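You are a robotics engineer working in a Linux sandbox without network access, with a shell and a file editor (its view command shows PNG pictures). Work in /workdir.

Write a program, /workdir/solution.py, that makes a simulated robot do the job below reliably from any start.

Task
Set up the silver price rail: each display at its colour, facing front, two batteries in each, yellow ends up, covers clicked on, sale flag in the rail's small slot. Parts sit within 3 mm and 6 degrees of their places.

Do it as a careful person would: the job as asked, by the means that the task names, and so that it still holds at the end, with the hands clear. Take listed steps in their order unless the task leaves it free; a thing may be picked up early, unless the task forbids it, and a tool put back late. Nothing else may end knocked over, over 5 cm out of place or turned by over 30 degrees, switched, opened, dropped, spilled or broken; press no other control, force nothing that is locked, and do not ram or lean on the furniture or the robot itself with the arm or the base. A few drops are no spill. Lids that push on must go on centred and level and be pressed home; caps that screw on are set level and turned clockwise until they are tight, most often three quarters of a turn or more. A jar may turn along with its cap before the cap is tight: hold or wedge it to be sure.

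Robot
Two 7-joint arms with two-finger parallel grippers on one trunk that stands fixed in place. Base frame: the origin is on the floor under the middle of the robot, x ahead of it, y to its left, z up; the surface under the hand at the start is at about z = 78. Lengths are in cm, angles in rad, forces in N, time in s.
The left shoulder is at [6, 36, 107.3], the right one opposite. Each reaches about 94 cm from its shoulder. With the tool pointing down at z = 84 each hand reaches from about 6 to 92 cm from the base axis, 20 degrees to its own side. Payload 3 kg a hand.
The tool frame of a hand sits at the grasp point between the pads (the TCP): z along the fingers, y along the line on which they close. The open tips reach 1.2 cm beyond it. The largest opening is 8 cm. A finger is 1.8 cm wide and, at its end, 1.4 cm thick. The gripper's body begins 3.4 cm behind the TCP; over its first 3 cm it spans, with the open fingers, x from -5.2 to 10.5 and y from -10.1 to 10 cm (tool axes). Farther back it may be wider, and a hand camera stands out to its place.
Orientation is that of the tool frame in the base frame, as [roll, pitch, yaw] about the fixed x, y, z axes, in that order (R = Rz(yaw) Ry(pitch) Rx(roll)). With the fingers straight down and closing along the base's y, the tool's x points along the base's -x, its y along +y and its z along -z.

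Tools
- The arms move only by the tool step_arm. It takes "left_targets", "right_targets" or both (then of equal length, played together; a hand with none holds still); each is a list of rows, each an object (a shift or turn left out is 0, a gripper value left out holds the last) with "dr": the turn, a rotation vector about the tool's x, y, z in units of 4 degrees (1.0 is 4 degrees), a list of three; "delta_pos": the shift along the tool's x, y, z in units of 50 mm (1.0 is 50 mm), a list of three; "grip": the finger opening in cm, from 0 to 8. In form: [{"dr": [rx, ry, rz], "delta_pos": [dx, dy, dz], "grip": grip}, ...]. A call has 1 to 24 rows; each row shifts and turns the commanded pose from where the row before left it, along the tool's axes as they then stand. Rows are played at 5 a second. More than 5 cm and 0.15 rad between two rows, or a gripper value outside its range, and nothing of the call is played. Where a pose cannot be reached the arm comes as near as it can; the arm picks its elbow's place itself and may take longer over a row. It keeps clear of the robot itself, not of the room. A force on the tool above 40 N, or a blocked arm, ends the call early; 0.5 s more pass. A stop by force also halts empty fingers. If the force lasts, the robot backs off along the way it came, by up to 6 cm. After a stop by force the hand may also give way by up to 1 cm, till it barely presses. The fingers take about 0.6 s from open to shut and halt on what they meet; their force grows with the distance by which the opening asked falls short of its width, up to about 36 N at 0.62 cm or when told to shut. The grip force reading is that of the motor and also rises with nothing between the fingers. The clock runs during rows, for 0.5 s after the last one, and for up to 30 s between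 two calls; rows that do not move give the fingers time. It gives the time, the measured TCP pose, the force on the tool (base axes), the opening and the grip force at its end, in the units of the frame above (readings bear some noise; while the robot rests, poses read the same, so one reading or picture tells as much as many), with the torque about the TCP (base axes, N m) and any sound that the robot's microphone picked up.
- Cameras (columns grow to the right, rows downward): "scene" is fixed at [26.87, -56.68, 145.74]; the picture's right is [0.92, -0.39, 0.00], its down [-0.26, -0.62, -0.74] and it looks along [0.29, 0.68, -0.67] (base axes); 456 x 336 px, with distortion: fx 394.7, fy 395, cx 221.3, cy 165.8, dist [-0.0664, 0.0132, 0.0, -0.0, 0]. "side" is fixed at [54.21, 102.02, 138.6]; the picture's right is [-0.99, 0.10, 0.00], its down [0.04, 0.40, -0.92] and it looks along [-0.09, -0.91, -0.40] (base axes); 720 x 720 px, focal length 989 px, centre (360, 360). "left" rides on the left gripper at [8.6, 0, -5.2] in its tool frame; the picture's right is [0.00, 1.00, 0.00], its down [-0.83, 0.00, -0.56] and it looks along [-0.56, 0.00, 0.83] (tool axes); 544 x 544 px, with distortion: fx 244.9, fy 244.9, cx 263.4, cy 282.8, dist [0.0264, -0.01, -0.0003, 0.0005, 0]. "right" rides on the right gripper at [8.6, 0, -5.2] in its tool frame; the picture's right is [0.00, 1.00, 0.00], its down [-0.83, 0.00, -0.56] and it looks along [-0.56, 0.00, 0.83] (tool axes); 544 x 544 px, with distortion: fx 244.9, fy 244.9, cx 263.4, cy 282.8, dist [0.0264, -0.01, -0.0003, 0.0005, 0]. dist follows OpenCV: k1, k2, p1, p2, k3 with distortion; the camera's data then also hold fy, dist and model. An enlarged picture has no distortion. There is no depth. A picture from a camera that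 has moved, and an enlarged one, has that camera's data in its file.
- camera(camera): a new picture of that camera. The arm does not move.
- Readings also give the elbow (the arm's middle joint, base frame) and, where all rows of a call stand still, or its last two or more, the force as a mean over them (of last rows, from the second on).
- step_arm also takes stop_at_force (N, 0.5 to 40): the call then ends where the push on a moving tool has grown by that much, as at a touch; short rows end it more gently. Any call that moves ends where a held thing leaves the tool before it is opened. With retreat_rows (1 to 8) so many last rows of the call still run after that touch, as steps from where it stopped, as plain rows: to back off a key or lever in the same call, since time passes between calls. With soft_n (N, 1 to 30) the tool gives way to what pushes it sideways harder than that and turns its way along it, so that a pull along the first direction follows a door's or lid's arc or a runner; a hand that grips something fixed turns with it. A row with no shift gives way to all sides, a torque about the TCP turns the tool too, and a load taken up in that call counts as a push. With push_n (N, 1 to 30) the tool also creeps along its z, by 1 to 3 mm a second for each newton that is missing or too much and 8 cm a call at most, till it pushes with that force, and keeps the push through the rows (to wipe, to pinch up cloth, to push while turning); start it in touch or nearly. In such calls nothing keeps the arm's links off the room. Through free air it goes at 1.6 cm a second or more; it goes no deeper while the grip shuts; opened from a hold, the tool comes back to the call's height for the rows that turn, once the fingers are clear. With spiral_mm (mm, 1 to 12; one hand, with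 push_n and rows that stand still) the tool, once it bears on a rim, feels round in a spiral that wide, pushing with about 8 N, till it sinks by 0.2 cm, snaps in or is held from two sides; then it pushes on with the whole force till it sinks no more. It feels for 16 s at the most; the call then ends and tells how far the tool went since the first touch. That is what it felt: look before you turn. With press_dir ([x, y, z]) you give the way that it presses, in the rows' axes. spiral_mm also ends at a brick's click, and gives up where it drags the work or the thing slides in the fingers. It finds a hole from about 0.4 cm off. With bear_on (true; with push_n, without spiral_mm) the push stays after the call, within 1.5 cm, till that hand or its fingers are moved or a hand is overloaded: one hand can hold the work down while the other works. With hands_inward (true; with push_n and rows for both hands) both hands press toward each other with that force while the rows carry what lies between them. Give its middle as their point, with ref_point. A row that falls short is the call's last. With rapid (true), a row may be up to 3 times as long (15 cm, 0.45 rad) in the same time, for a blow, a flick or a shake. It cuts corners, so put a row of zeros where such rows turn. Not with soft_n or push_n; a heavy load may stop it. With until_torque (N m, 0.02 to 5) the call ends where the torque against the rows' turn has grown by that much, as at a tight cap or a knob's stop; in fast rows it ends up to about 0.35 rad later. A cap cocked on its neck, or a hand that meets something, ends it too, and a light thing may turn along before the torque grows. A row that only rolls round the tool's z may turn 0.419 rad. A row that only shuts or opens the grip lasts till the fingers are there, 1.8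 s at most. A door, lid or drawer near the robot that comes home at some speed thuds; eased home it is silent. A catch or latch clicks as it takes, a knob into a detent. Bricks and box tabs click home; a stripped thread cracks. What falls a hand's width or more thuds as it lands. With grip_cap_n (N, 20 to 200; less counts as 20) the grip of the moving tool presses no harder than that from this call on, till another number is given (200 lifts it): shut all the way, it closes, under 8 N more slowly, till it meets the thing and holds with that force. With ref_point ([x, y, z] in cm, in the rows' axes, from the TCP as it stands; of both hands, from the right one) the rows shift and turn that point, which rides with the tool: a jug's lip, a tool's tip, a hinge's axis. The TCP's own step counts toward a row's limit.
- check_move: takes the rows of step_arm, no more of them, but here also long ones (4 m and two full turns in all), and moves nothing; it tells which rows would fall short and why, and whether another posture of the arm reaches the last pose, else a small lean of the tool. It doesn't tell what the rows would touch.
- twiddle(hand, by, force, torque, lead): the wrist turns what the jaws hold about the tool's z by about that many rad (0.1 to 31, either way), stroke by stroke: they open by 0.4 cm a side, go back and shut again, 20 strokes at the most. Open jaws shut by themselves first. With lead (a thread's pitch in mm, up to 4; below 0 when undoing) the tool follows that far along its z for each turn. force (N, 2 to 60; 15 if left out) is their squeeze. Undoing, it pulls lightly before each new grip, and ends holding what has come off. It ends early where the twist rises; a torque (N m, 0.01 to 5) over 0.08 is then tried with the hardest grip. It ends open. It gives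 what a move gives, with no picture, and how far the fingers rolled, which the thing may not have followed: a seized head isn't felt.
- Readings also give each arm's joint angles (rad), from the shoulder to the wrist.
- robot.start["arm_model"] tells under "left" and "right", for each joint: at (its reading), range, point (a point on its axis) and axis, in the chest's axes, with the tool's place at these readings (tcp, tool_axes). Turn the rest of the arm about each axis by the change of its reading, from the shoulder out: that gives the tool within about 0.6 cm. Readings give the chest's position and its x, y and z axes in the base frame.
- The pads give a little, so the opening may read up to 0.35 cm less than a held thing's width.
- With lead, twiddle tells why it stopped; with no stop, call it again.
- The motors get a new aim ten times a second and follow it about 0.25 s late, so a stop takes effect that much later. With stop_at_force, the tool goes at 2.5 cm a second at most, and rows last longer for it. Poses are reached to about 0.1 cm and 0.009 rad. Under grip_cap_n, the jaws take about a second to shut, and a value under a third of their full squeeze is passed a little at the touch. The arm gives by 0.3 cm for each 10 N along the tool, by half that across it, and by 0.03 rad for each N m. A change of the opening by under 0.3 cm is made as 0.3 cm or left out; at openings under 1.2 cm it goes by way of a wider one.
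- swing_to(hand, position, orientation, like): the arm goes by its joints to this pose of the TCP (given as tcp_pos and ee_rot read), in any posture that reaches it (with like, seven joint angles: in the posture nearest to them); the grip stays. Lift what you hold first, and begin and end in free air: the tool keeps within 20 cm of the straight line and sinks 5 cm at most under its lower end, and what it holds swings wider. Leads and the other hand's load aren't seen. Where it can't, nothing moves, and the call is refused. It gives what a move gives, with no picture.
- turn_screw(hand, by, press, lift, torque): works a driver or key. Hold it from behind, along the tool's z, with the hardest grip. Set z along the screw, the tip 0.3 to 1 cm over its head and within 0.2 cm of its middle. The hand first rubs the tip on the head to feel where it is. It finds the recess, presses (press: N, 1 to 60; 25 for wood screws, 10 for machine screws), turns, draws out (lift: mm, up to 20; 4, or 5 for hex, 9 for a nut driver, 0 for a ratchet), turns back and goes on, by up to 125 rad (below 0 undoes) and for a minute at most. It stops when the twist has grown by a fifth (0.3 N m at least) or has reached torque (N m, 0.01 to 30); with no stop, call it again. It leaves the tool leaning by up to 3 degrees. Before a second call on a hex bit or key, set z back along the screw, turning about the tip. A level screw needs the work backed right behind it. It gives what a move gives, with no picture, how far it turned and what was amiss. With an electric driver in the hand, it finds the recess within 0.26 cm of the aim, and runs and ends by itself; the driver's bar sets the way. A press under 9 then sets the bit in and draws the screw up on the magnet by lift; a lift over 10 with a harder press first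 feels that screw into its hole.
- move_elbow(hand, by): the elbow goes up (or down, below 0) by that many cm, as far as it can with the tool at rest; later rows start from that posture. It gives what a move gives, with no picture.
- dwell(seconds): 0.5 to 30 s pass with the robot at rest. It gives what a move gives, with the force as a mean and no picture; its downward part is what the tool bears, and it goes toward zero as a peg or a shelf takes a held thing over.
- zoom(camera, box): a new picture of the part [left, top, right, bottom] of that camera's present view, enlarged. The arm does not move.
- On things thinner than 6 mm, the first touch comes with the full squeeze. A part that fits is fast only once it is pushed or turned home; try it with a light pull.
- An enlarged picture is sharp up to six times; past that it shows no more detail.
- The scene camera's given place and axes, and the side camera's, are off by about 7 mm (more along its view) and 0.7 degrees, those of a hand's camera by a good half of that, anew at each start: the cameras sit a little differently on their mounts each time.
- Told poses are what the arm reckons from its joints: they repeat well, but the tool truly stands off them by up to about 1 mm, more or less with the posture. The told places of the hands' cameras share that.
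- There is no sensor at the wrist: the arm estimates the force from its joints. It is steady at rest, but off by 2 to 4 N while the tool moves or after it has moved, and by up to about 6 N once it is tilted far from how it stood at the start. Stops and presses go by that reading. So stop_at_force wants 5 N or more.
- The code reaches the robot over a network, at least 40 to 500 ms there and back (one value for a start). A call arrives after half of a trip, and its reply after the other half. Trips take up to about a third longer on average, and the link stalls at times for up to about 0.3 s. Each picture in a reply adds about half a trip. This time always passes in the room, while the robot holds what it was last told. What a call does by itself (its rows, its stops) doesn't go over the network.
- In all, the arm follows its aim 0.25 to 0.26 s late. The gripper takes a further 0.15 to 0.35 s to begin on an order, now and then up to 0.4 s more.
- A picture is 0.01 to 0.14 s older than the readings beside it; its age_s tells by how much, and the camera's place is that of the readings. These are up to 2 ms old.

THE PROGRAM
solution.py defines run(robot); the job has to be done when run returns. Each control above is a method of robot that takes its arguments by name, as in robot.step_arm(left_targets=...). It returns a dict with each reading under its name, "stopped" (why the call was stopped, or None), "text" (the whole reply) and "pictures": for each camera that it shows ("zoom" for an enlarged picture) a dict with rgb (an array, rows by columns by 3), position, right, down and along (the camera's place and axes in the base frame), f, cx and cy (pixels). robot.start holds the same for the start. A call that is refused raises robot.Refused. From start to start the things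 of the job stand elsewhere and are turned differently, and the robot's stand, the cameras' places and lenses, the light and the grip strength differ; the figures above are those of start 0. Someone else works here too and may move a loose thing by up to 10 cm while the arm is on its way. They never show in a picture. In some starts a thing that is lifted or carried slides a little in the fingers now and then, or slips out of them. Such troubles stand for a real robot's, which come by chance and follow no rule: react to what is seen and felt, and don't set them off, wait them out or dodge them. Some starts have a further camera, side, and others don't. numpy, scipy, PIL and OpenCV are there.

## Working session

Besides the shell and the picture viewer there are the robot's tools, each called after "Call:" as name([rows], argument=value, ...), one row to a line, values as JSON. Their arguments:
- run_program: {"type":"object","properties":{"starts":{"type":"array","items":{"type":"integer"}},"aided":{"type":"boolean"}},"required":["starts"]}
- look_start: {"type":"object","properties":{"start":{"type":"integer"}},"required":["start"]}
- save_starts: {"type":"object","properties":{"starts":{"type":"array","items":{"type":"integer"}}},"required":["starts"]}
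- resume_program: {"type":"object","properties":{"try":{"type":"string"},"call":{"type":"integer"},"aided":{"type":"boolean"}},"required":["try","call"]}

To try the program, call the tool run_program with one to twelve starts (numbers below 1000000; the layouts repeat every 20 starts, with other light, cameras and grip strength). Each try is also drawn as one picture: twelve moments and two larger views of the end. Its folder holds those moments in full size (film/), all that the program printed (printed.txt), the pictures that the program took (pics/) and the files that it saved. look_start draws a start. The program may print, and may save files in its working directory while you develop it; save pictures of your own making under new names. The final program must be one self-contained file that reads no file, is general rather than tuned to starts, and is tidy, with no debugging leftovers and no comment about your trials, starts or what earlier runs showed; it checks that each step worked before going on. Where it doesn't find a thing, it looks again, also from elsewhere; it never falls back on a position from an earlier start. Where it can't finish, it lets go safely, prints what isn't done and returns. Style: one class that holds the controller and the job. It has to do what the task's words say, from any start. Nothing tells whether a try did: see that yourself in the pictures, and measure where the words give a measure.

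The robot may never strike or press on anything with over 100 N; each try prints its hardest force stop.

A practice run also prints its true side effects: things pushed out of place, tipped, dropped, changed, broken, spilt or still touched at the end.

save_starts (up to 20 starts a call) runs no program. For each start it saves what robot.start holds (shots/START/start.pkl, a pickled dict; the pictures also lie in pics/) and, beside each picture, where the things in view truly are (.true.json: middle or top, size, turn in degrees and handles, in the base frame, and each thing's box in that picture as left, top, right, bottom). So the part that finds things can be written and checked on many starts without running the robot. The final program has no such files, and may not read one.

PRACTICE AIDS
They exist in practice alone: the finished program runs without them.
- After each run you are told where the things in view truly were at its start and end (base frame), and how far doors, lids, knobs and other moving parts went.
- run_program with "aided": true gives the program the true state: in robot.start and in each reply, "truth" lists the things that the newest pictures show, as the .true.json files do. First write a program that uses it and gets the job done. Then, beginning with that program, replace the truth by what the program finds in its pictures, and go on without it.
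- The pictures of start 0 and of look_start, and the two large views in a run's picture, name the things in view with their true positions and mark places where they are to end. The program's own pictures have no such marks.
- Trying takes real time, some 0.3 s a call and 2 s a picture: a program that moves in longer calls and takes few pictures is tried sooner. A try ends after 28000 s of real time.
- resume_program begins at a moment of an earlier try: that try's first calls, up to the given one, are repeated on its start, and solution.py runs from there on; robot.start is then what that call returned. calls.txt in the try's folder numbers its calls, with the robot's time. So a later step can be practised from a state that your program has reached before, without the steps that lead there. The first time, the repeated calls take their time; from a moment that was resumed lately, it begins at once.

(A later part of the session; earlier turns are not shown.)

```bash
cd /workdir; python3 - <<'E'
import json,pickle,numpy as np
for s in range(20):
    d=pickle.load(open(f'shots/{s}/start.pkl','rb'))
    T={}
    for c in ['side','scene','left','right']:
        try: j=json.load(open(f'shots/{s}/pics/000_{c}.true.json'))
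        except Exception as e: print('no',c); continue
        for t in j['things']:
            T[(t['name'],tuple(t.get('centre',[0])))]=t
    print('==',s,list(d['pictures']),d['left_tcp_pos'],d['right_tcp_pos'],d['chest position'], d['pictures']['scene']['position'])
    for k in sorted(T):
        t=T[k]; print('   ',t['name'],t.get('centre'),t.get('size'),t.get('yaw'),t.get('tilt'),t.get('foot_top_z'))
E
```

```text
== 0 ['scene', 'right', 'left', 'side'] [48.54, 24.57, 107.99] [62.22, -21.26, 108.4] [-0.01, 0.01, 107.31] [ 26.87 -56.68 145.74]
    battery [48.0, -25.0, 81.9] [1.0, 1.0, 4.4] -90.0 0 [79.7, 84.1]
    battery [48.0, -20.5, 81.9] [1.0, 1.0, 4.4] -90.0 0 [79.7, 84.1]
    battery [48.0, -16.0, 81.9] [1.0, 1.0, 4.4] -90.0 0 [79.7, 84.1]
    battery [53.0, -25.0, 81.9] [1.0, 1.0, 4.4] -90.0 0 [79.7, 84.1]
    battery [53.0, -20.5, 81.9] [1.0, 1.0, 4.4] -90.0 0 [79.7, 84.1]
    battery [53.0, -16.0, 81.9] [1.0, 1.0, 4.4] -90.0 0 [79.7, 84.1]
    battery cover [46.1, -10.5, 80.4] [8.4, 2.2, 2.0] 142.0 0 [79.4, 81.4]
    battery cover [47.5, 4.1, 80.4] [8.4, 2.2, 2.0] -90.0 0 [79.4, 81.4]
    battery cover [47.5, 15.5, 80.4] [8.4, 2.2, 2.0] -90.0 0 [79.4, 81.4]
    crumpled paper [73.1, -5.6, 79.6] None None None None
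    delivery note [74.4, -20.0, 78.0] [10.5, 14.8, 0.0] -95.0 0 [78.0, 78.0]
    parts board [55.2, -3.5, 79.6] [48.4, 20.5, 3.2] -90.0 0 [78.0, 81.2]
    price display [53.5, -7.3, 82.0] [8.4, 2.2, 6.8] -90.0 0 [78.6, 85.4]
    price display [53.5, 4.1, 82.0] [8.4, 2.2, 6.8] -90.0 0 [78.6, 85.4]
    price display [53.5, 15.5, 82.0] [8.4, 2.2, 6.8] -90.0 0 [78.6, 85.4]
    sale flag [61.8, -23.5, 83.6] [5.2, 0.4, 10.8] -90.0 2 [78.2, 89.0]
== 1 ['scene', 'right', 'left', 'side'] [37.91, 35.87, 103.94] [65.17, -5.78, 113.97] [0.01, 0.0, 107.29] [ 62.28  68.26 144.89]
    battery [48.0, -10.0, 81.9] [1.0, 1.0, 4.4] -90.0 0 [79.7, 84.1]
    battery [48.0, -5.5, 81.9] [1.0, 1.0, 4.4] -90.0 0 [79.7, 84.1]
    battery [48.0, -1.0, 81.9] [1.0, 1.0, 4.4] -90.0 0 [79.7, 84.1]
    battery [53.0, -10.0, 81.9] [1.0, 1.0, 4.4] -90.0 0 [79.7, 84.1]
    battery [53.0, -5.5, 81.9] [1.0, 1.0, 4.4] -90.0 0 [79.7, 84.1]
    battery [53.0, -1.0, 81.9] [1.0, 1.0, 4.4] -90.0 0 [79.7, 84.1]
    battery cover [46.0, 33.1, 80.4] [8.4, 2.2, 2.0] 112.0 0 [79.4, 81.4]
    battery cover [47.5, 7.7, 80.4] [8.4, 2.2, 2.0] -90.0 0 [79.4, 81.4]
    battery cover [47.5, 19.1, 80.4] [8.4, 2.2, 2.0] -90.0 0 [79.4, 81.4]
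    crumpled paper [73.1, 9.5, 79.6] None None None None
    delivery note [74.4, -5.0, 78.0] [10.5, 14.8, 0.0] -95.0 0 [78.0, 78.0]
    price display [53.5, 7.7, 82.0] [8.4, 2.2, 6.8] -90.0 0 [78.6, 85.4]
    price display [53.5, 19.1, 82.0] [8.4, 2.2, 6.8] -90.0 0 [78.6, 85.4]
    price display [53.5, 30.5, 82.0] [8.4, 2.2, 6.8] -90.0 0 [78.6, 85.4]
    sale flag [61.8, -8.5, 83.6] [5.2, 0.4, 10.8] -90.0 2 [78.2, 89.0]
    spray bottle trigger [89.8, 17.1, 100.5] None None None None
== 2 ['scene', 'right', 'left', 'side'] [52.84, 31.86, 113.9] [53.96, -9.33, 107.03] [-0.01, 0.01, 107.3] [ 22.63  62.92 150.77]
    battery [38.0, -20.0, 81.9] [1.0, 1.0, 4.4] -90.0 0 [79.7, 84.1]
    battery [38.0, -15.5, 81.9] [1.0, 1.0, 4.4] -90.0 0 [79.7, 84.1]
    battery [38.0, -11.0, 81.9] [1.0, 1.0, 4.4] -90.0 0 [79.7, 84.1]
    battery [43.0, -20.0, 81.9] [1.0, 1.0, 4.4] -90.0 0 [79.7, 84.1]
    battery [43.0, -15.5, 81.9] [1.0, 1.0, 4.4] -90.0 0 [79.7, 84.1]
    battery [43.0, -11.0, 81.9] [1.0, 1.0, 4.4] -90.0 0 [79.7, 84.1]
    battery cover [35.8, 8.6, 80.4] [8.4, 2.2, 2.0] -117.0 0 [79.4, 81.4]
    battery cover [37.5, -2.3, 80.4] [8.4, 2.2, 2.0] -90.0 0 [79.4, 81.4]
    battery cover [37.8, 21.4, 80.4] [8.4, 2.2, 2.0] -105.0 0 [79.4, 81.4]
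    crumpled paper [63.1, -0.5, 79.6] None None None None
    parts board [45.3, 1.5, 79.6] [48.4, 20.5, 3.2] -90.0 0 [78.0, 81.2]
    price display [43.5, -2.3, 82.0] [8.4, 2.2, 6.8] -90.0 0 [78.6, 85.4]
    price display [43.5, 9.1, 82.0] [8.4, 2.2, 6.8] -90.0 0 [78.6, 85.4]
    price display [43.5, 20.5, 82.0] [8.4, 2.2, 6.8] -90.0 0 [78.6, 85.4]
    price rail [52.5, 6.0, 80.9] [36.0, 5.0, 3.0] -90.0 0 [79.4, 82.4]
    sale flag [51.8, -18.5, 83.6] [5.2, 0.4, 10.8] -90.0 2 [78.2, 89.0]
== 3 ['scene', 'right', 'left', 'side'] [56.72, 27.29, 114.14] [61.49, -21.29, 114.31] [-0.0, 0.0, 107.3] [ 41.56 -57.11 151.1 ]
    battery [43.0, -25.0, 81.9] [1.0, 1.0, 4.4] -90.0 0 [79.7, 84.1]
    battery [43.0, -20.5, 81.9] [1.0, 1.0, 4.4] -90.0 0 [79.7, 84.1]
    battery [43.0, -16.0, 81.9] [1.0, 1.0, 4.4] -90.0 0 [79.7, 84.1]
    battery [48.0, -25.0, 81.9] [1.0, 1.0, 4.4] -90.0 0 [79.7, 84.1]
    battery [48.0, -20.5, 81.9] [1.0, 1.0, 4.4] -90.0 0 [79.7, 84.1]
    battery [48.0, -16.0, 81.9] [1.0, 1.0, 4.4] -90.0 0 [79.7, 84.1]
    battery cover [42.5, 15.5, 80.4] [8.4, 2.2, 2.0] -90.0 0 [79.4, 81.4]
    battery cover [44.1, 1.8, 80.4] [8.4, 2.2, 2.0] 104.0 0 [79.4, 81.4]
    battery cover [44.2, -9.9, 80.4] [8.4, 2.2, 2.0] 87.0 0 [79.4, 81.4]
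    crumpled paper [68.1, -5.6, 79.6] None None None None
    delivery note [69.4, -20.0, 78.0] [10.5, 14.8, 0.0] -95.0 0 [78.0, 78.0]
    price display [48.5, -7.3, 82.0] [8.4, 2.2, 6.8] -90.0 0 [78.6, 85.4]
    price display [48.5, 4.1, 82.0] [8.4, 2.2, 6.8] -90.0 0 [78.6, 85.4]
    price display [48.5, 15.5, 82.0] [8.4, 2.2, 6.8] -90.0 0 [78.6, 85.4]
    sale flag [56.8, -23.5, 83.6] [5.2, 0.4, 10.8] -90.0 2 [78.2, 89.0]
    spray bottle trigger [84.8, 2.0, 100.5] None None None None
== 4 ['scene', 'right', 'left', 'side'] [58.48, 37.51, 110.59] [55.9, -12.72, 104.35] [0.0, 0.0, 107.31] [ 24.44  63.79 150.25]
    battery [48.0, -20.0, 81.9] [1.0, 1.0, 4.4] -90.0 0 [79.7, 84.1]
    battery [48.0, -15.5, 81.9] [1.0, 1.0, 4.4] -90.0 0 [79.7, 84.1]
    battery [48.0, -11.0, 81.9] [1.0, 1.0, 4.4] -90.0 0 [79.7, 84.1]
    battery [53.0, -20.0, 81.9] [1.0, 1.0, 4.4] -90.0 0 [79.7, 84.1]
    battery [53.0, -15.5, 81.9] [1.0, 1.0, 4.4] -90.0 0 [79.7, 84.1]
    battery [53.0, -11.0, 81.9] [1.0, 1.0, 4.4] -90.0 0 [79.7, 84.1]
    battery cover [46.3, 18.7, 80.4] [8.4, 2.2, 2.0] 44.0 0 [79.4, 81.4]
    battery cover [47.5, -2.3, 80.4] [8.4, 2.2, 2.0] -90.0 0 [79.4, 81.4]
    battery cover [47.5, 9.1, 80.4] [8.4, 2.2, 2.0] -90.0 0 [79.4, 81.4]
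    delivery note [74.4, -15.0, 78.0] [10.5, 14.8, 0.0] -95.0 0 [78.0, 78.0]
    parts board [55.3, 1.5, 79.6] [48.4, 20.5, 3.2] -90.0 0 [78.0, 81.2]
    price display [53.5, -2.3, 82.0] [8.4, 2.2, 6.8] -90.0 0 [78.6, 85.4]
    price display [53.5, 9.1, 82.0] [8.4, 2.2, 6.8] -90.0 0 [78.6, 85.4]
    price display [53.5, 20.5, 82.0] [8.4, 2.2, 6.8] -90.0 0 [78.6, 85.4]
    price rail [62.5, 6.0, 80.9] [36.0, 5.0, 3.0] -90.0 0 [79.4, 82.4]
    sale flag [61.8, -18.5, 83.6] [5.2, 0.4, 10.8] -90.0 2 [78.2, 89.0]
== 5 ['scene', 'right', 'left', 'side'] [54.06, 39.56, 109.13] [48.51, -0.38, 107.58] [-0.0, -0.01, 107.3] [ 84.76 -15.7  152.44]
    battery [43.0, -10.0, 81.9] [1.0, 1.0, 4.4] -90.0 0 [79.7, 84.1]
    battery [43.0, -5.5, 81.9] [1.0, 1.0, 4.4] -90.0 0 [79.7, 84.1]
    battery [43.0, -1.0, 81.9] [1.0, 1.0, 4.4] -90.0 0 [79.7, 84.1]
    battery [48.0, -10.0, 81.9] [1.0, 1.0, 4.4] -90.0 0 [79.7, 84.1]
    battery [48.0, -5.5, 81.9] [1.0, 1.0, 4.4] -90.0 0 [79.7, 84.1]
    battery [48.0, -1.0, 81.9] [1.0, 1.0, 4.4] -90.0 0 [79.7, 84.1]
    battery cover [42.5, 7.7, 80.4] [8.4, 2.2, 2.0] -90.0 0 [79.4, 81.4]
    battery cover [42.5, 19.1, 80.4] [8.4, 2.2, 2.0] -90.0 0 [79.4, 81.4]
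    battery cover [42.5, 30.5, 80.4] [8.4, 2.2, 2.0] -90.0 0 [79.4, 81.4]
    crumpled paper [68.1, 9.5, 79.6] None None None None
    parts board [50.3, 11.5, 79.6] [48.4, 20.5, 3.2] -90.0 0 [78.0, 81.2]
    price display [48.5, 7.7, 82.0] [8.4, 2.2, 6.8] -90.0 0 [78.6, 85.4]
    price display [48.5, 19.1, 82.0] [8.4, 2.2, 6.8] -90.0 0 [78.6, 85.4]
    price display [48.5, 30.5, 82.0] [8.4, 2.2, 6.8] -90.0 0 [78.6, 85.4]
    price rail [57.5, 16.0, 80.9] [36.0, 5.0, 3.0] -90.0 0 [79.4, 82.4]
    sale flag [56.8, -8.5, 83.6] [5.2, 0.4, 10.8] -90.0 2 [78.2, 89.0]
== 6 ['scene', 'right', 'left', 'side'] [49.38, 47.58, 107.08] [52.78, -1.28, 106.95] [-0.0, -0.01, 107.28] [ 11.47  75.25 141.62]
    battery [43.0, -10.0, 81.9] [1.0, 1.0, 4.4] -90.0 0 [79.7, 84.1]
    battery [43.0, -5.5, 81.9] [1.0, 1.0, 4.4] -90.0 0 [79.7, 84.1]
    battery [43.0, -1.0, 81.9] [1.0, 1.0, 4.4] -90.0 0 [79.7, 84.1]
    battery [48.0, -10.0, 81.9] [1.0, 1.0, 4.4] -90.0 0 [79.7, 84.1]
    battery [48.0, -5.5, 81.9] [1.0, 1.0, 4.4] -90.0 0 [79.7, 84.1]
    battery [48.0, -1.0, 81.9] [1.0, 1.0, 4.4] -90.0 0 [79.7, 84.1]
    battery cover [40.9, 21.1, 80.4] [8.4, 2.2, 2.0] -26.0 0 [79.4, 81.4]
    battery cover [42.5, 30.5, 80.4] [8.4, 2.2, 2.0] -90.0 0 [79.4, 81.4]
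    battery cover [43.1, 6.1, 80.4] [8.4, 2.2, 2.0] -108.0 0 [79.4, 81.4]
    crumpled paper [68.1, 9.5, 79.6] None None None None
    parts board [50.3, 11.5, 79.6] [48.4, 20.5, 3.2] -90.0 0 [78.0, 81.2]
    price display [48.5, 7.7, 82.0] [8.4, 2.2, 6.8] -90.0 0 [78.6, 85.4]
    price display [48.5, 19.1, 82.0] [8.4, 2.2, 6.8] -90.0 0 [78.6, 85.4]
    price display [48.5, 30.5, 82.0] [8.4, 2.2, 6.8] -90.0 0 [78.6, 85.4]
    price rail [57.5, 16.0, 80.9] [36.0, 5.0, 3.0] -90.0 0 [79.4, 82.4]
    sale flag [56.8, -8.5, 83.6] [5.2, 0.4, 10.8] -90.0 2 [78.2, 89.0]
== 7 ['scene', 'right', 'left', 'side'] [59.41, 31.0, 112.84] [48.62, -17.68, 112.11] [-0.01, -0.01, 107.31] [ 87.88 -52.64 143.66]
    battery [58.0, -25.0, 81.9] [1.0, 1.0, 4.4] -90.0 0 [79.7, 84.1]
    battery [58.0, -20.5, 81.9] [1.0, 1.0, 4.4] -90.0 0 [79.7, 84.1]
    battery [58.0, -16.0, 81.9] [1.0, 1.0, 4.4] -90.0 0 [79.7, 84.1]
    battery [63.0, -25.0, 81.9] [1.0, 1.0, 4.4] -90.0 0 [79.7, 84.1]
    battery [63.0, -20.5, 81.9] [1.0, 1.0, 4.4] -90.0 0 [79.7, 84.1]
    battery [63.0, -16.0, 81.9] [1.0, 1.0, 4.4] -90.0 0 [79.7, 84.1]
    battery cover [57.5, 4.1, 80.4] [8.4, 2.2, 2.0] -90.0 0 [79.4, 81.4]
    battery cover [57.5, 15.5, 80.4] [8.4, 2.2, 2.0] -90.0 0 [79.4, 81.4]
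    battery cover [58.0, -10.0, 80.4] [8.4, 2.2, 2.0] 84.0 0 [79.4, 81.4]
    parts board [65.3, -3.5, 79.6] [48.4, 20.5, 3.2] -90.0 0 [78.0, 81.2]
    price display [63.5, -7.3, 82.0] [8.4, 2.2, 6.8] -90.0 0 [78.6, 85.4]
    price display [63.5, 4.1, 82.0] [8.4, 2.2, 6.8] -90.0 0 [78.6, 85.4]
    price display [63.5, 15.5, 82.0] [8.4, 2.2, 6.8] -90.0 0 [78.6, 85.4]
    price rail [72.5, 1.0, 80.9] [36.0, 5.0, 3.0] -90.0 0 [79.4, 82.4]
    sale flag [71.8, -23.5, 83.6] [5.2, 0.4, 10.8] -90.0 2 [78.2, 89.0]
== 8 ['scene', 'right', 'left', 'side'] [47.68, 27.82, 105.7] [65.03, -10.66, 113.02] [-0.0, -0.01, 107.31] [ 98.45  56.42 181.49]
    battery [48.0, -15.0, 81.9] [1.0, 1.0, 4.4] -90.0 0 [79.7, 84.1]
    battery [48.0, -10.5, 81.9] [1.0, 1.0, 4.4] -90.0 0 [79.7, 84.1]
    battery [48.0, -6.0, 81.9] [1.0, 1.0, 4.4] -90.0 0 [79.7, 84.1]
    battery [53.0, -15.0, 81.9] [1.0, 1.0, 4.4] -90.0 0 [79.7, 84.1]
    battery [53.0, -10.5, 81.9] [1.0, 1.0, 4.4] -90.0 0 [79.7, 84.1]
    battery [53.0, -6.0, 81.9] [1.0, 1.0, 4.4] -90.0 0 [79.7, 84.1]
    battery cover [47.5, 2.7, 80.4] [8.4, 2.2, 2.0] -90.0 0 [79.4, 81.4]
    battery cover [47.5, 14.1, 80.4] [8.4, 2.2, 2.0] -90.0 0 [79.4, 81.4]
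    battery cover [47.8, 28.0, 80.4] [8.4, 2.2, 2.0] 79.0 0 [79.4, 81.4]
    delivery note [74.4, -10.0, 78.0] [10.5, 14.8, 0.0] -95.0 0 [78.0, 78.0]
    price display [53.5, 2.7, 82.0] [8.4, 2.2, 6.8] -90.0 0 [78.6, 85.4]
    price display [53.5, 14.1, 82.0] [8.4, 2.2, 6.8] -90.0 0 [78.6, 85.4]
    price display [53.5, 25.5, 82.0] [8.4, 2.2, 6.8] -90.0 0 [78.6, 85.4]
    price rail [62.5, 11.0, 80.9] [36.0, 5.0, 3.0] -90.0 0 [79.4, 82.4]
    sale flag [61.8, -13.5, 83.6] [5.2, 0.4, 10.8] -90.0 2 [78.2, 89.0]
    spray bottle trigger [89.8, 12.1, 100.5] None None None None
== 9 ['scene', 'right', 'left', 'side'] [51.7, 24.74, 111.83] [53.81, -24.33, 109.58] [-0.01, 0.02, 107.31] [107.29 -10.3  147.59]
    battery [53.0, -25.0, 81.9] [1.0, 1.0, 4.4] -90.0 0 [79.7, 84.1]
    battery [53.0, -20.5, 81.9] [1.0, 1.0, 4.4] -90.0 0 [79.7, 84.1]
    battery [53.0, -16.0, 81.9] [1.0, 1.0, 4.4] -90.0 0 [79.7, 84.1]
    battery [58.0, -25.0, 81.9] [1.0, 1.0, 4.4] -90.0 0 [79.7, 84.1]
    battery [58.0, -20.5, 81.9] [1.0, 1.0, 4.4] -90.0 0 [79.7, 84.1]
    battery [58.0, -16.0, 81.9] [1.0, 1.0, 4.4] -90.0 0 [79.7, 84.1]
    battery cover [51.0, 16.1, 80.4] [8.4, 2.2, 2.0] 151.0 0 [79.4, 81.4]
    battery cover [52.5, -7.3, 80.4] [8.4, 2.2, 2.0] -90.0 0 [79.4, 81.4]
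    battery cover [52.5, 4.1, 80.4] [8.4, 2.2, 2.0] -90.0 0 [79.4, 81.4]
    delivery note [79.4, -20.0, 78.0] [10.5, 14.8, 0.0] -95.0 0 [78.0, 78.0]
    parts board [60.2, -3.5, 79.6] [48.4, 20.5, 3.2] -90.0 0 [78.0, 81.2]
    price display [58.5, -7.3, 82.0] [8.4, 2.2, 6.8] -90.0 0 [78.6, 85.4]
    price display [58.5, 4.1, 82.0] [8.4, 2.2, 6.8] -90.0 0 [78.6, 85.4]
    price display [58.5, 15.5, 82.0] [8.4, 2.2, 6.8] -90.0 0 [78.6, 85.4]
    price rail [67.5, 1.0, 80.9] [36.0, 5.0, 3.0] -90.0 0 [79.4, 82.4]
    sale flag [66.8, -23.5, 83.6] [5.2, 0.4, 10.8] -90.0 2 [78.2, 89.0]
== 10 ['scene', 'right', 'left', 'side'] [51.99, 38.83, 107.37] [59.39, -5.53, 112.75] [0.01, 0.01, 107.3] [ 96.15  -5.96 144.85]
    battery [43.0, -10.0, 81.9] [1.0, 1.0, 4.4] -90.0 0 [79.7, 84.1]
    battery [43.0, -5.5, 81.9] [1.0, 1.0, 4.4] -90.0 0 [79.7, 84.1]
    battery [43.0, -1.0, 81.9] [1.0, 1.0, 4.4] -90.0 0 [79.7, 84.1]
    battery [48.0, -10.0, 81.9] [1.0, 1.0, 4.4] -90.0 0 [79.7, 84.1]
    battery [48.0, -5.5, 81.9] [1.0, 1.0, 4.4] -90.0 0 [79.7, 84.1]
    battery [48.0, -1.0, 81.9] [1.0, 1.0, 4.4] -90.0 0 [79.7, 84.1]
    battery cover [41.4, 31.8, 80.4] [8.4, 2.2, 2.0] 88.0 0 [79.4, 81.4]
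    battery cover [42.5, 7.7, 80.4] [8.4, 2.2, 2.0] -90.0 0 [79.4, 81.4]
    battery cover [42.5, 19.1, 80.4] [8.4, 2.2, 2.0] -90.0 0 [79.4, 81.4]
    price display [48.5, 7.7, 82.0] [8.4, 2.2, 6.8] -90.0 0 [78.6, 85.4]
    price display [48.5, 19.1, 82.0] [8.4, 2.2, 6.8] -90.0 0 [78.6, 85.4]
    price display [48.5, 30.5, 82.0] [8.4, 2.2, 6.8] -90.0 0 [78.6, 85.4]
    price rail [57.5, 16.0, 80.9] [36.0, 5.0, 3.0] -90.0 0 [79.4, 82.4]
    sale flag [56.8, -8.5, 83.6] [5.2, 0.4, 10.8] -90.0 2 [78.2, 89.0]
    sample cup [74.0, 30.5, 80.9] [5.8, 5.8, 5.8] -90.0 0 [78.0, 83.8]
    spray bottle trigger [84.8, 17.0, 100.5] None None None None
== 11 ['scene', 'right', 'left', 'side'] [52.88, 38.2, 106.11] [62.54, -14.8, 112.8] [0.01, 0.0, 107.31] [ 92.46  17.42 160.18]
    battery [38.0, -15.0, 81.9] [1.0, 1.0, 4.4] -90.0 0 [79.7, 84.1]
    battery [38.0, -10.5, 81.9] [1.0, 1.0, 4.4] -90.0 0 [79.7, 84.1]
    battery [38.0, -6.0, 81.9] [1.0, 1.0, 4.4] -90.0 0 [79.7, 84.1]
    battery [43.0, -15.0, 81.9] [1.0, 1.0, 4.4] -90.0 0 [79.7, 84.1]
    battery [43.0, -10.5, 81.9] [1.0, 1.0, 4.4] -90.0 0 [79.7, 84.1]
    battery [43.0, -6.0, 81.9] [1.0, 1.0, 4.4] -90.0 0 [79.7, 84.1]
    battery cover [37.5, 2.7, 80.4] [8.4, 2.2, 2.0] -90.0 0 [79.4, 81.4]
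    battery cover [37.5, 14.1, 80.4] [8.4, 2.2, 2.0] -90.0 0 [79.4, 81.4]
    battery cover [37.5, 25.5, 80.4] [8.4, 2.2, 2.0] -90.0 0 [79.4, 81.4]
    delivery note [64.4, -10.0, 78.0] [10.5, 14.8, 0.0] -95.0 0 [78.0, 78.0]
    price display [43.5, 2.7, 82.0] [8.4, 2.2, 6.8] -90.0 0 [78.6, 85.4]
    price display [43.5, 14.1, 82.0] [8.4, 2.2, 6.8] -90.0 0 [78.6, 85.4]
    price display [43.5, 25.5, 82.0] [8.4, 2.2, 6.8] -90.0 0 [78.6, 85.4]
    sale flag [51.8, -13.5, 83.6] [5.2, 0.4, 10.8] -90.0 2 [78.2, 89.0]
    sample cup [69.0, 25.5, 80.9] [5.8, 5.8, 5.8] -90.0 0 [78.0, 83.8]
    spray bottle trigger [79.8, 12.0, 100.5] None None None None
== 12 ['scene', 'right', 'left', 'side'] [43.42, 30.23, 111.58] [63.38, -23.87, 106.48] [0.01, 0.0, 107.3] [ 81.52  29.09 162.04]
    battery [43.0, -20.0, 81.9] [1.0, 1.0, 4.4] -90.0 0 [79.7, 84.1]
    battery [43.0, -15.5, 81.9] [1.0, 1.0, 4.4] -90.0 0 [79.7, 84.1]
    battery [43.0, -11.0, 81.9] [1.0, 1.0, 4.4] -90.0 0 [79.7, 84.1]
    battery [48.0, -20.0, 81.9] [1.0, 1.0, 4.4] -90.0 0 [79.7, 84.1]
    battery [48.0, -15.5, 81.9] [1.0, 1.0, 4.4] -90.0 0 [79.7, 84.1]
    battery [48.0, -11.0, 81.9] [1.0, 1.0, 4.4] -90.0 0 [79.7, 84.1]
    battery cover [41.1, 8.3, 80.4] [8.4, 2.2, 2.0] 115.0 0 [79.4, 81.4]
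    battery cover [42.5, -2.3, 80.4] [8.4, 2.2, 2.0] -90.0 0 [79.4, 81.4]
    battery cover [42.5, 20.5, 80.4] [8.4, 2.2, 2.0] -90.0 0 [79.4, 81.4]
    crumpled paper [68.1, -0.6, 79.6] None None None None
    delivery note [69.4, -15.0, 78.0] [10.5, 14.8, 0.0] -95.0 0 [78.0, 78.0]
    ink pad [83.4, -16.0, 78.8] [11.0, 14.4, 1.6] 0.0 0 [78.0, 79.6]
    price display [48.5, -2.3, 82.0] [8.4, 2.2, 6.8] -90.0 0 [78.6, 85.4]
    price display [48.5, 9.1, 82.0] [8.4, 2.2, 6.8] -90.0 0 [78.6, 85.4]
    price display [48.5, 20.5, 82.0] [8.4, 2.2, 6.8] -90.0 0 [78.6, 85.4]
    sale flag [56.8, -18.5, 83.6] [5.2, 0.4, 10.8] -90.0 2 [78.2, 89.0]
== 13 ['scene', 'right', 'left', 'side'] [49.45, 31.59, 105.12] [40.67, -5.52, 109.03] [-0.0, 0.02, 107.29] [ 97.28   5.24 140.13]
    battery [38.0, -15.0, 81.9] [1.0, 1.0, 4.4] -90.0 0 [79.7, 84.1]
    battery [38.0, -10.5, 81.9] [1.0, 1.0, 4.4] -90.0 0 [79.7, 84.1]
    battery [38.0, -6.0, 81.9] [1.0, 1.0, 4.4] -90.0 0 [79.7, 84.1]
    battery [43.0, -15.0, 81.9] [1.0, 1.0, 4.4] -90.0 0 [79.7, 84.1]
    battery [43.0, -10.5, 81.9] [1.0, 1.0, 4.4] -90.0 0 [79.7, 84.1]
    battery [43.0, -6.0, 81.9] [1.0, 1.0, 4.4] -90.0 0 [79.7, 84.1]
    battery cover [36.1, 27.3, 80.4] [8.4, 2.2, 2.0] -176.0 0 [79.4, 81.4]
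    battery cover [37.5, 2.7, 80.4] [8.4, 2.2, 2.0] -90.0 0 [79.4, 81.4]
    battery cover [37.5, 14.1, 80.4] [8.4, 2.2, 2.0] -90.0 0 [79.4, 81.4]
    parts board [45.3, 6.5, 79.6] [48.4, 20.5, 3.2] -90.0 0 [78.0, 81.2]
    price display [43.5, 2.7, 82.0] [8.4, 2.2, 6.8] -90.0 0 [78.6, 85.4]
    price display [43.5, 14.1, 82.0] [8.4, 2.2, 6.8] -90.0 0 [78.6, 85.4]
    price display [43.5, 25.5, 82.0] [8.4, 2.2, 6.8] -90.0 0 [78.6, 85.4]
    price rail [52.5, 11.0, 80.9] [36.0, 5.0, 3.0] -90.0 0 [79.4, 82.4]
    sale flag [51.8, -13.5, 83.6] [5.2, 0.4, 10.8] -90.0 2 [78.2, 89.0]
    sample cup [69.0, 25.5, 80.9] [5.8, 5.8, 5.8] -90.0 0 [78.0, 83.8]
== 14 ['scene', 'right', 'left', 'side'] [45.29, 27.99, 113.22] [49.29, -15.08, 109.03] [-0.0, -0.02, 107.3] [107.79 -30.37 140.32]
    battery [58.0, -20.0, 81.9] [1.0, 1.0, 4.4] -90.0 0 [79.7, 84.1]
    battery [58.0, -15.5, 81.9] [1.0, 1.0, 4.4] -90.0 0 [79.7, 84.1]
    battery [58.0, -11.0, 81.9] [1.0, 1.0, 4.4] -90.0 0 [79.7, 84.1]
    battery [63.0, -20.0, 81.9] [1.0, 1.0, 4.4] -90.0 0 [79.7, 84.1]
    battery [63.0, -15.5, 81.9] [1.0, 1.0, 4.4] -90.0 0 [79.7, 84.1]
    battery [63.0, -11.0, 81.9] [1.0, 1.0, 4.4] -90.0 0 [79.7, 84.1]
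    battery cover [55.6, 7.8, 80.4] [8.4, 2.2, 2.0] -55.0 0 [79.4, 81.4]
    battery cover [57.5, -2.3, 80.4] [8.4, 2.2, 2.0] -90.0 0 [79.4, 81.4]
    battery cover [57.5, 20.5, 80.4] [8.4, 2.2, 2.0] -90.0 0 [79.4, 81.4]
    parts board [65.3, 1.5, 79.6] [48.4, 20.5, 3.2] -90.0 0 [78.0, 81.2]
    price display [63.5, -2.3, 82.0] [8.4, 2.2, 6.8] -90.0 0 [78.6, 85.4]
    price display [63.5, 9.1, 82.0] [8.4, 2.2, 6.8] -90.0 0 [78.6, 85.4]
    price display [63.5, 20.5, 82.0] [8.4, 2.2, 6.8] -90.0 0 [78.6, 85.4]
    price rail [72.5, 6.0, 80.9] [36.0, 5.0, 3.0] -90.0 0 [79.4, 82.4]
    sale flag [71.8, -18.5, 83.6] [5.2, 0.4, 10.8] -90.0 2 [78.2, 89.0]
== 15 ['scene', 'right', 'left', 'side'] [51.76, 31.93, 106.82] [63.62, -22.3, 113.83] [-0.0, -0.03, 107.32] [ 48.03 -62.53 137.7 ]
    battery [53.0, -20.0, 81.9] [1.0, 1.0, 4.4] -90.0 0 [79.7, 84.1]
    battery [53.0, -15.5, 81.9] [1.0, 1.0, 4.4] -90.0 0 [79.7, 84.1]
    battery [53.0, -11.0, 81.9] [1.0, 1.0, 4.4] -90.0 0 [79.7, 84.1]
    battery [58.0, -20.0, 81.9] [1.0, 1.0, 4.4] -90.0 0 [79.7, 84.1]
    battery [58.0, -15.5, 81.9] [1.0, 1.0, 4.4] -90.0 0 [79.7, 84.1]
    battery [58.0, -11.0, 81.9] [1.0, 1.0, 4.4] -90.0 0 [79.7, 84.1]
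    battery cover [52.5, -2.3, 80.4] [8.4, 2.2, 2.0] -90.0 0 [79.4, 81.4]
    battery cover [52.5, 9.1, 80.4] [8.4, 2.2, 2.0] -90.0 0 [79.4, 81.4]
    battery cover [52.5, 20.5, 80.4] [8.4, 2.2, 2.0] -90.0 0 [79.4, 81.4]
    delivery note [79.4, -15.0, 78.0] [10.5, 14.8, 0.0] -95.0 0 [78.0, 78.0]
    parts board [60.3, 1.5, 79.6] [48.4, 20.5, 3.2] -90.0 0 [78.0, 81.2]
    price display [58.5, -2.3, 82.0] [8.4, 2.2, 6.8] -90.0 0 [78.6, 85.4]
    price display [58.5, 9.1, 82.0] [8.4, 2.2, 6.8] -90.0 0 [78.6, 85.4]
    price display [58.5, 20.5, 82.0] [8.4, 2.2, 6.8] -90.0 0 [78.6, 85.4]
    price rail [67.5, 6.0, 80.9] [36.0, 5.0, 3.0] -90.0 0 [79.4, 82.4]
    sale flag [66.8, -18.5, 83.6] [5.2, 0.4, 10.8] -90.0 2 [78.2, 89.0]
== 16 ['scene', 'right', 'left', 'side'] [49.47, 33.58, 113.94] [40.68, -5.52, 107.53] [0.0, 0.01, 107.3] [108.22  37.2  137.46]
    battery [53.0, -15.0, 81.9] [1.0, 1.0, 4.4] -90.0 0 [79.7, 84.1]
    battery [53.0, -10.5, 81.9] [1.0, 1.0, 4.4] -90.0 0 [79.7, 84.1]
    battery [53.0, -6.0, 81.9] [1.0, 1.0, 4.4] -90.0 0 [79.7, 84.1]
    battery [58.0, -15.0, 81.9] [1.0, 1.0, 4.4] -90.0 0 [79.7, 84.1]
    battery [58.0, -10.5, 81.9] [1.0, 1.0, 4.4] -90.0 0 [79.7, 84.1]
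    battery [58.0, -6.0, 81.9] [1.0, 1.0, 4.4] -90.0 0 [79.7, 84.1]
    battery cover [52.5, 2.7, 80.4] [8.4, 2.2, 2.0] -90.0 0 [79.4, 81.4]
    battery cover [52.5, 14.1, 80.4] [8.4, 2.2, 2.0] -90.0 0 [79.4, 81.4]
    battery cover [52.5, 25.5, 80.4] [8.4, 2.2, 2.0] -90.0 0 [79.4, 81.4]
    parts board [60.3, 6.5, 79.6] [48.4, 20.5, 3.2] -90.0 0 [78.0, 81.2]
    price display [58.5, 2.7, 82.0] [8.4, 2.2, 6.8] -90.0 0 [78.6, 85.4]
    price display [58.5, 14.1, 82.0] [8.4, 2.2, 6.8] -90.0 0 [78.6, 85.4]
    price display [58.5, 25.5, 82.0] [8.4, 2.2, 6.8] -90.0 0 [78.6, 85.4]
    price rail [67.5, 11.0, 80.9] [36.0, 5.0, 3.0] -90.0 0 [79.4, 82.4]
    sale flag [66.8, -13.5, 83.6] [5.2, 0.4, 10.8] -90.0 2 [78.2, 89.0]
== 17 ['scene', 'right', 'left', 'side'] [48.36, 28.18, 104.09] [64.99, -5.91, 111.65] [-0.01, -0.0, 107.29] [ 85.34  27.79 154.23]
    battery [43.0, -15.0, 81.9] [1.0, 1.0, 4.4] -90.0 0 [79.7, 84.1]
    battery [43.0, -10.5, 81.9] [1.0, 1.0, 4.4] -90.0 0 [79.7, 84.1]
    battery [43.0, -6.0, 81.9] [1.0, 1.0, 4.4] -90.0 0 [79.7, 84.1]
    battery [48.0, -15.0, 81.9] [1.0, 1.0, 4.4] -90.0 0 [79.7, 84.1]
    battery [48.0, -10.5, 81.9] [1.0, 1.0, 4.4] -90.0 0 [79.7, 84.1]
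    battery [48.0, -6.0, 81.9] [1.0, 1.0, 4.4] -90.0 0 [79.7, 84.1]
    battery cover [42.5, 2.7, 80.4] [8.4, 2.2, 2.0] -90.0 0 [79.4, 81.4]
    battery cover [42.5, 14.1, 80.4] [8.4, 2.2, 2.0] -90.0 0 [79.4, 81.4]
    battery cover [42.5, 25.5, 80.4] [8.4, 2.2, 2.0] -90.0 0 [79.4, 81.4]
    crumpled paper [68.1, 4.5, 79.6] None None None None
    price display [48.5, 2.7, 82.0] [8.4, 2.2, 6.8] -90.0 0 [78.6, 85.4]
    price display [48.5, 14.1, 82.0] [8.4, 2.2, 6.8] -90.0 0 [78.6, 85.4]
    price display [48.5, 25.5, 82.0] [8.4, 2.2, 6.8] -90.0 0 [78.6, 85.4]
    price rail [57.5, 11.0, 80.9] [36.0, 5.0, 3.0] -90.0 0 [79.4, 82.4]
    sale flag [56.8, -13.5, 83.6] [5.2, 0.4, 10.8] -90.0 2 [78.2, 89.0]
    spray bottle trigger [84.8, 12.1, 100.5] None None None None
== 18 ['scene', 'right', 'left', 'side'] [56.6, 30.32, 109.79] [40.68, -5.68, 106.65] [0.01, 0.0, 107.3] [ 43.95 -37.64 157.04]
    battery [53.0, -15.0, 81.9] [1.0, 1.0, 4.4] -90.0 0 [79.7, 84.1]
    battery [53.0, -10.5, 81.9] [1.0, 1.0, 4.4] -90.0 0 [79.7, 84.1]
    battery [53.0, -6.0, 81.9] [1.0, 1.0, 4.4] -90.0 0 [79.7, 84.1]
    battery [58.0, -15.0, 81.9] [1.0, 1.0, 4.4] -90.0 0 [79.7, 84.1]
    battery [58.0, -10.5, 81.9] [1.0, 1.0, 4.4] -90.0 0 [79.7, 84.1]
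    battery [58.0, -6.0, 81.9] [1.0, 1.0, 4.4] -90.0 0 [79.7, 84.1]
    battery cover [52.5, 2.7, 80.4] [8.4, 2.2, 2.0] -90.0 0 [79.4, 81.4]
    battery cover [52.5, 14.1, 80.4] [8.4, 2.2, 2.0] -90.0 0 [79.4, 81.4]
    battery cover [52.5, 25.5, 80.4] [8.4, 2.2, 2.0] -90.0 0 [79.4, 81.4]
    parts board [60.3, 6.5, 79.6] [48.4, 20.5, 3.2] -90.0 0 [78.0, 81.2]
    price display [58.5, 2.7, 82.0] [8.4, 2.2, 6.8] -90.0 0 [78.6, 85.4]
    price display [58.5, 14.1, 82.0] [8.4, 2.2, 6.8] -90.0 0 [78.6, 85.4]
    price display [58.5, 25.5, 82.0] [8.4, 2.2, 6.8] -90.0 0 [78.6, 85.4]
    price rail [67.5, 11.0, 80.9] [36.0, 5.0, 3.0] -90.0 0 [79.4, 82.4]
    sale flag [66.8, -13.5, 83.6] [5.2, 0.4, 10.8] -90.0 2 [78.2, 89.0]
    sample cup [84.0, 25.5, 80.9] [5.8, 5.8, 5.8] -90.0 0 [78.0, 83.8]
== 19 ['scene', 'right', 'left', 'side'] [45.82, 34.78, 109.59] [40.71, -5.37, 105.45] [-0.01, 0.0, 107.3] [ 61.43 -40.72 151.21]
    battery [43.0, -15.0, 81.9] [1.0, 1.0, 4.4] -90.0 0 [79.7, 84.1]
    battery [43.0, -10.5, 81.9] [1.0, 1.0, 4.4] -90.0 0 [79.7, 84.1]
    battery [43.0, -6.0, 81.9] [1.0, 1.0, 4.4] -90.0 0 [79.7, 84.1]
    battery [48.0, -15.0, 81.9] [1.0, 1.0, 4.4] -90.0 0 [79.7, 84.1]
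    battery [48.0, -10.5, 81.9] [1.0, 1.0, 4.4] -90.0 0 [79.7, 84.1]
    battery [48.0, -6.0, 81.9] [1.0, 1.0, 4.4] -90.0 0 [79.7, 84.1]
    battery cover [42.5, 2.7, 80.4] [8.4, 2.2, 2.0] -90.0 0 [79.4, 81.4]
    battery cover [42.5, 14.1, 80.4] [8.4, 2.2, 2.0] -90.0 0 [79.4, 81.4]
    battery cover [42.5, 25.5, 80.4] [8.4, 2.2, 2.0] -90.0 0 [79.4, 81.4]
    crumpled paper [68.1, 4.4, 79.6] None None None None
    parts board [50.3, 6.5, 79.6] [48.4, 20.5, 3.2] -90.0 0 [78.0, 81.2]
    price display [48.5, 2.7, 82.0] [8.4, 2.2, 6.8] -90.0 0 [78.6, 85.4]
    price display [48.5, 14.1, 82.0] [8.4, 2.2, 6.8] -90.0 0 [78.6, 85.4]
    price display [48.5, 25.5, 82.0] [8.4, 2.2, 6.8] -90.0 0 [78.6, 85.4]
    price rail [57.5, 11.0, 80.9] [36.0, 5.0, 3.0] -90.0 0 [79.4, 82.4]
    sale flag [56.8, -13.5, 83.6] [5.2, 0.4, 10.8] -90.0 2 [78.2, 89.0]
```

```bash
cd /workdir; python3 - <<'E'
import pickle,numpy as np,cv2
for name,cam in (('sc','scene'),('sd','side'),('r','right'),('l','left')):
    ims=[]
    for s in range(20):
        d=pickle.load(open(f'shots/{s}/start.pkl','rb'))
        im=d['pictures'][cam]['rgb'][...,::-1].copy()
        im=cv2.resize(im,(400,int(400*im.shape[0]/im.shape[1])),interpolation=cv2.INTER_AREA)
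        cv2.putText(im,str(s),(5,20),0,0.7,(0,255,255),2)
        ims.append(im)
    h=ims[0].shape[0]
    ims=[cv2.resize(i,(400,h)) for i in ims]
    cv2.imwrite(f'/tmp/m_{name}.png',np.vstack([np.hstack(ims[i*5:i*5+5]) for i in range(4)]))
E
```

```text
(no output)
```

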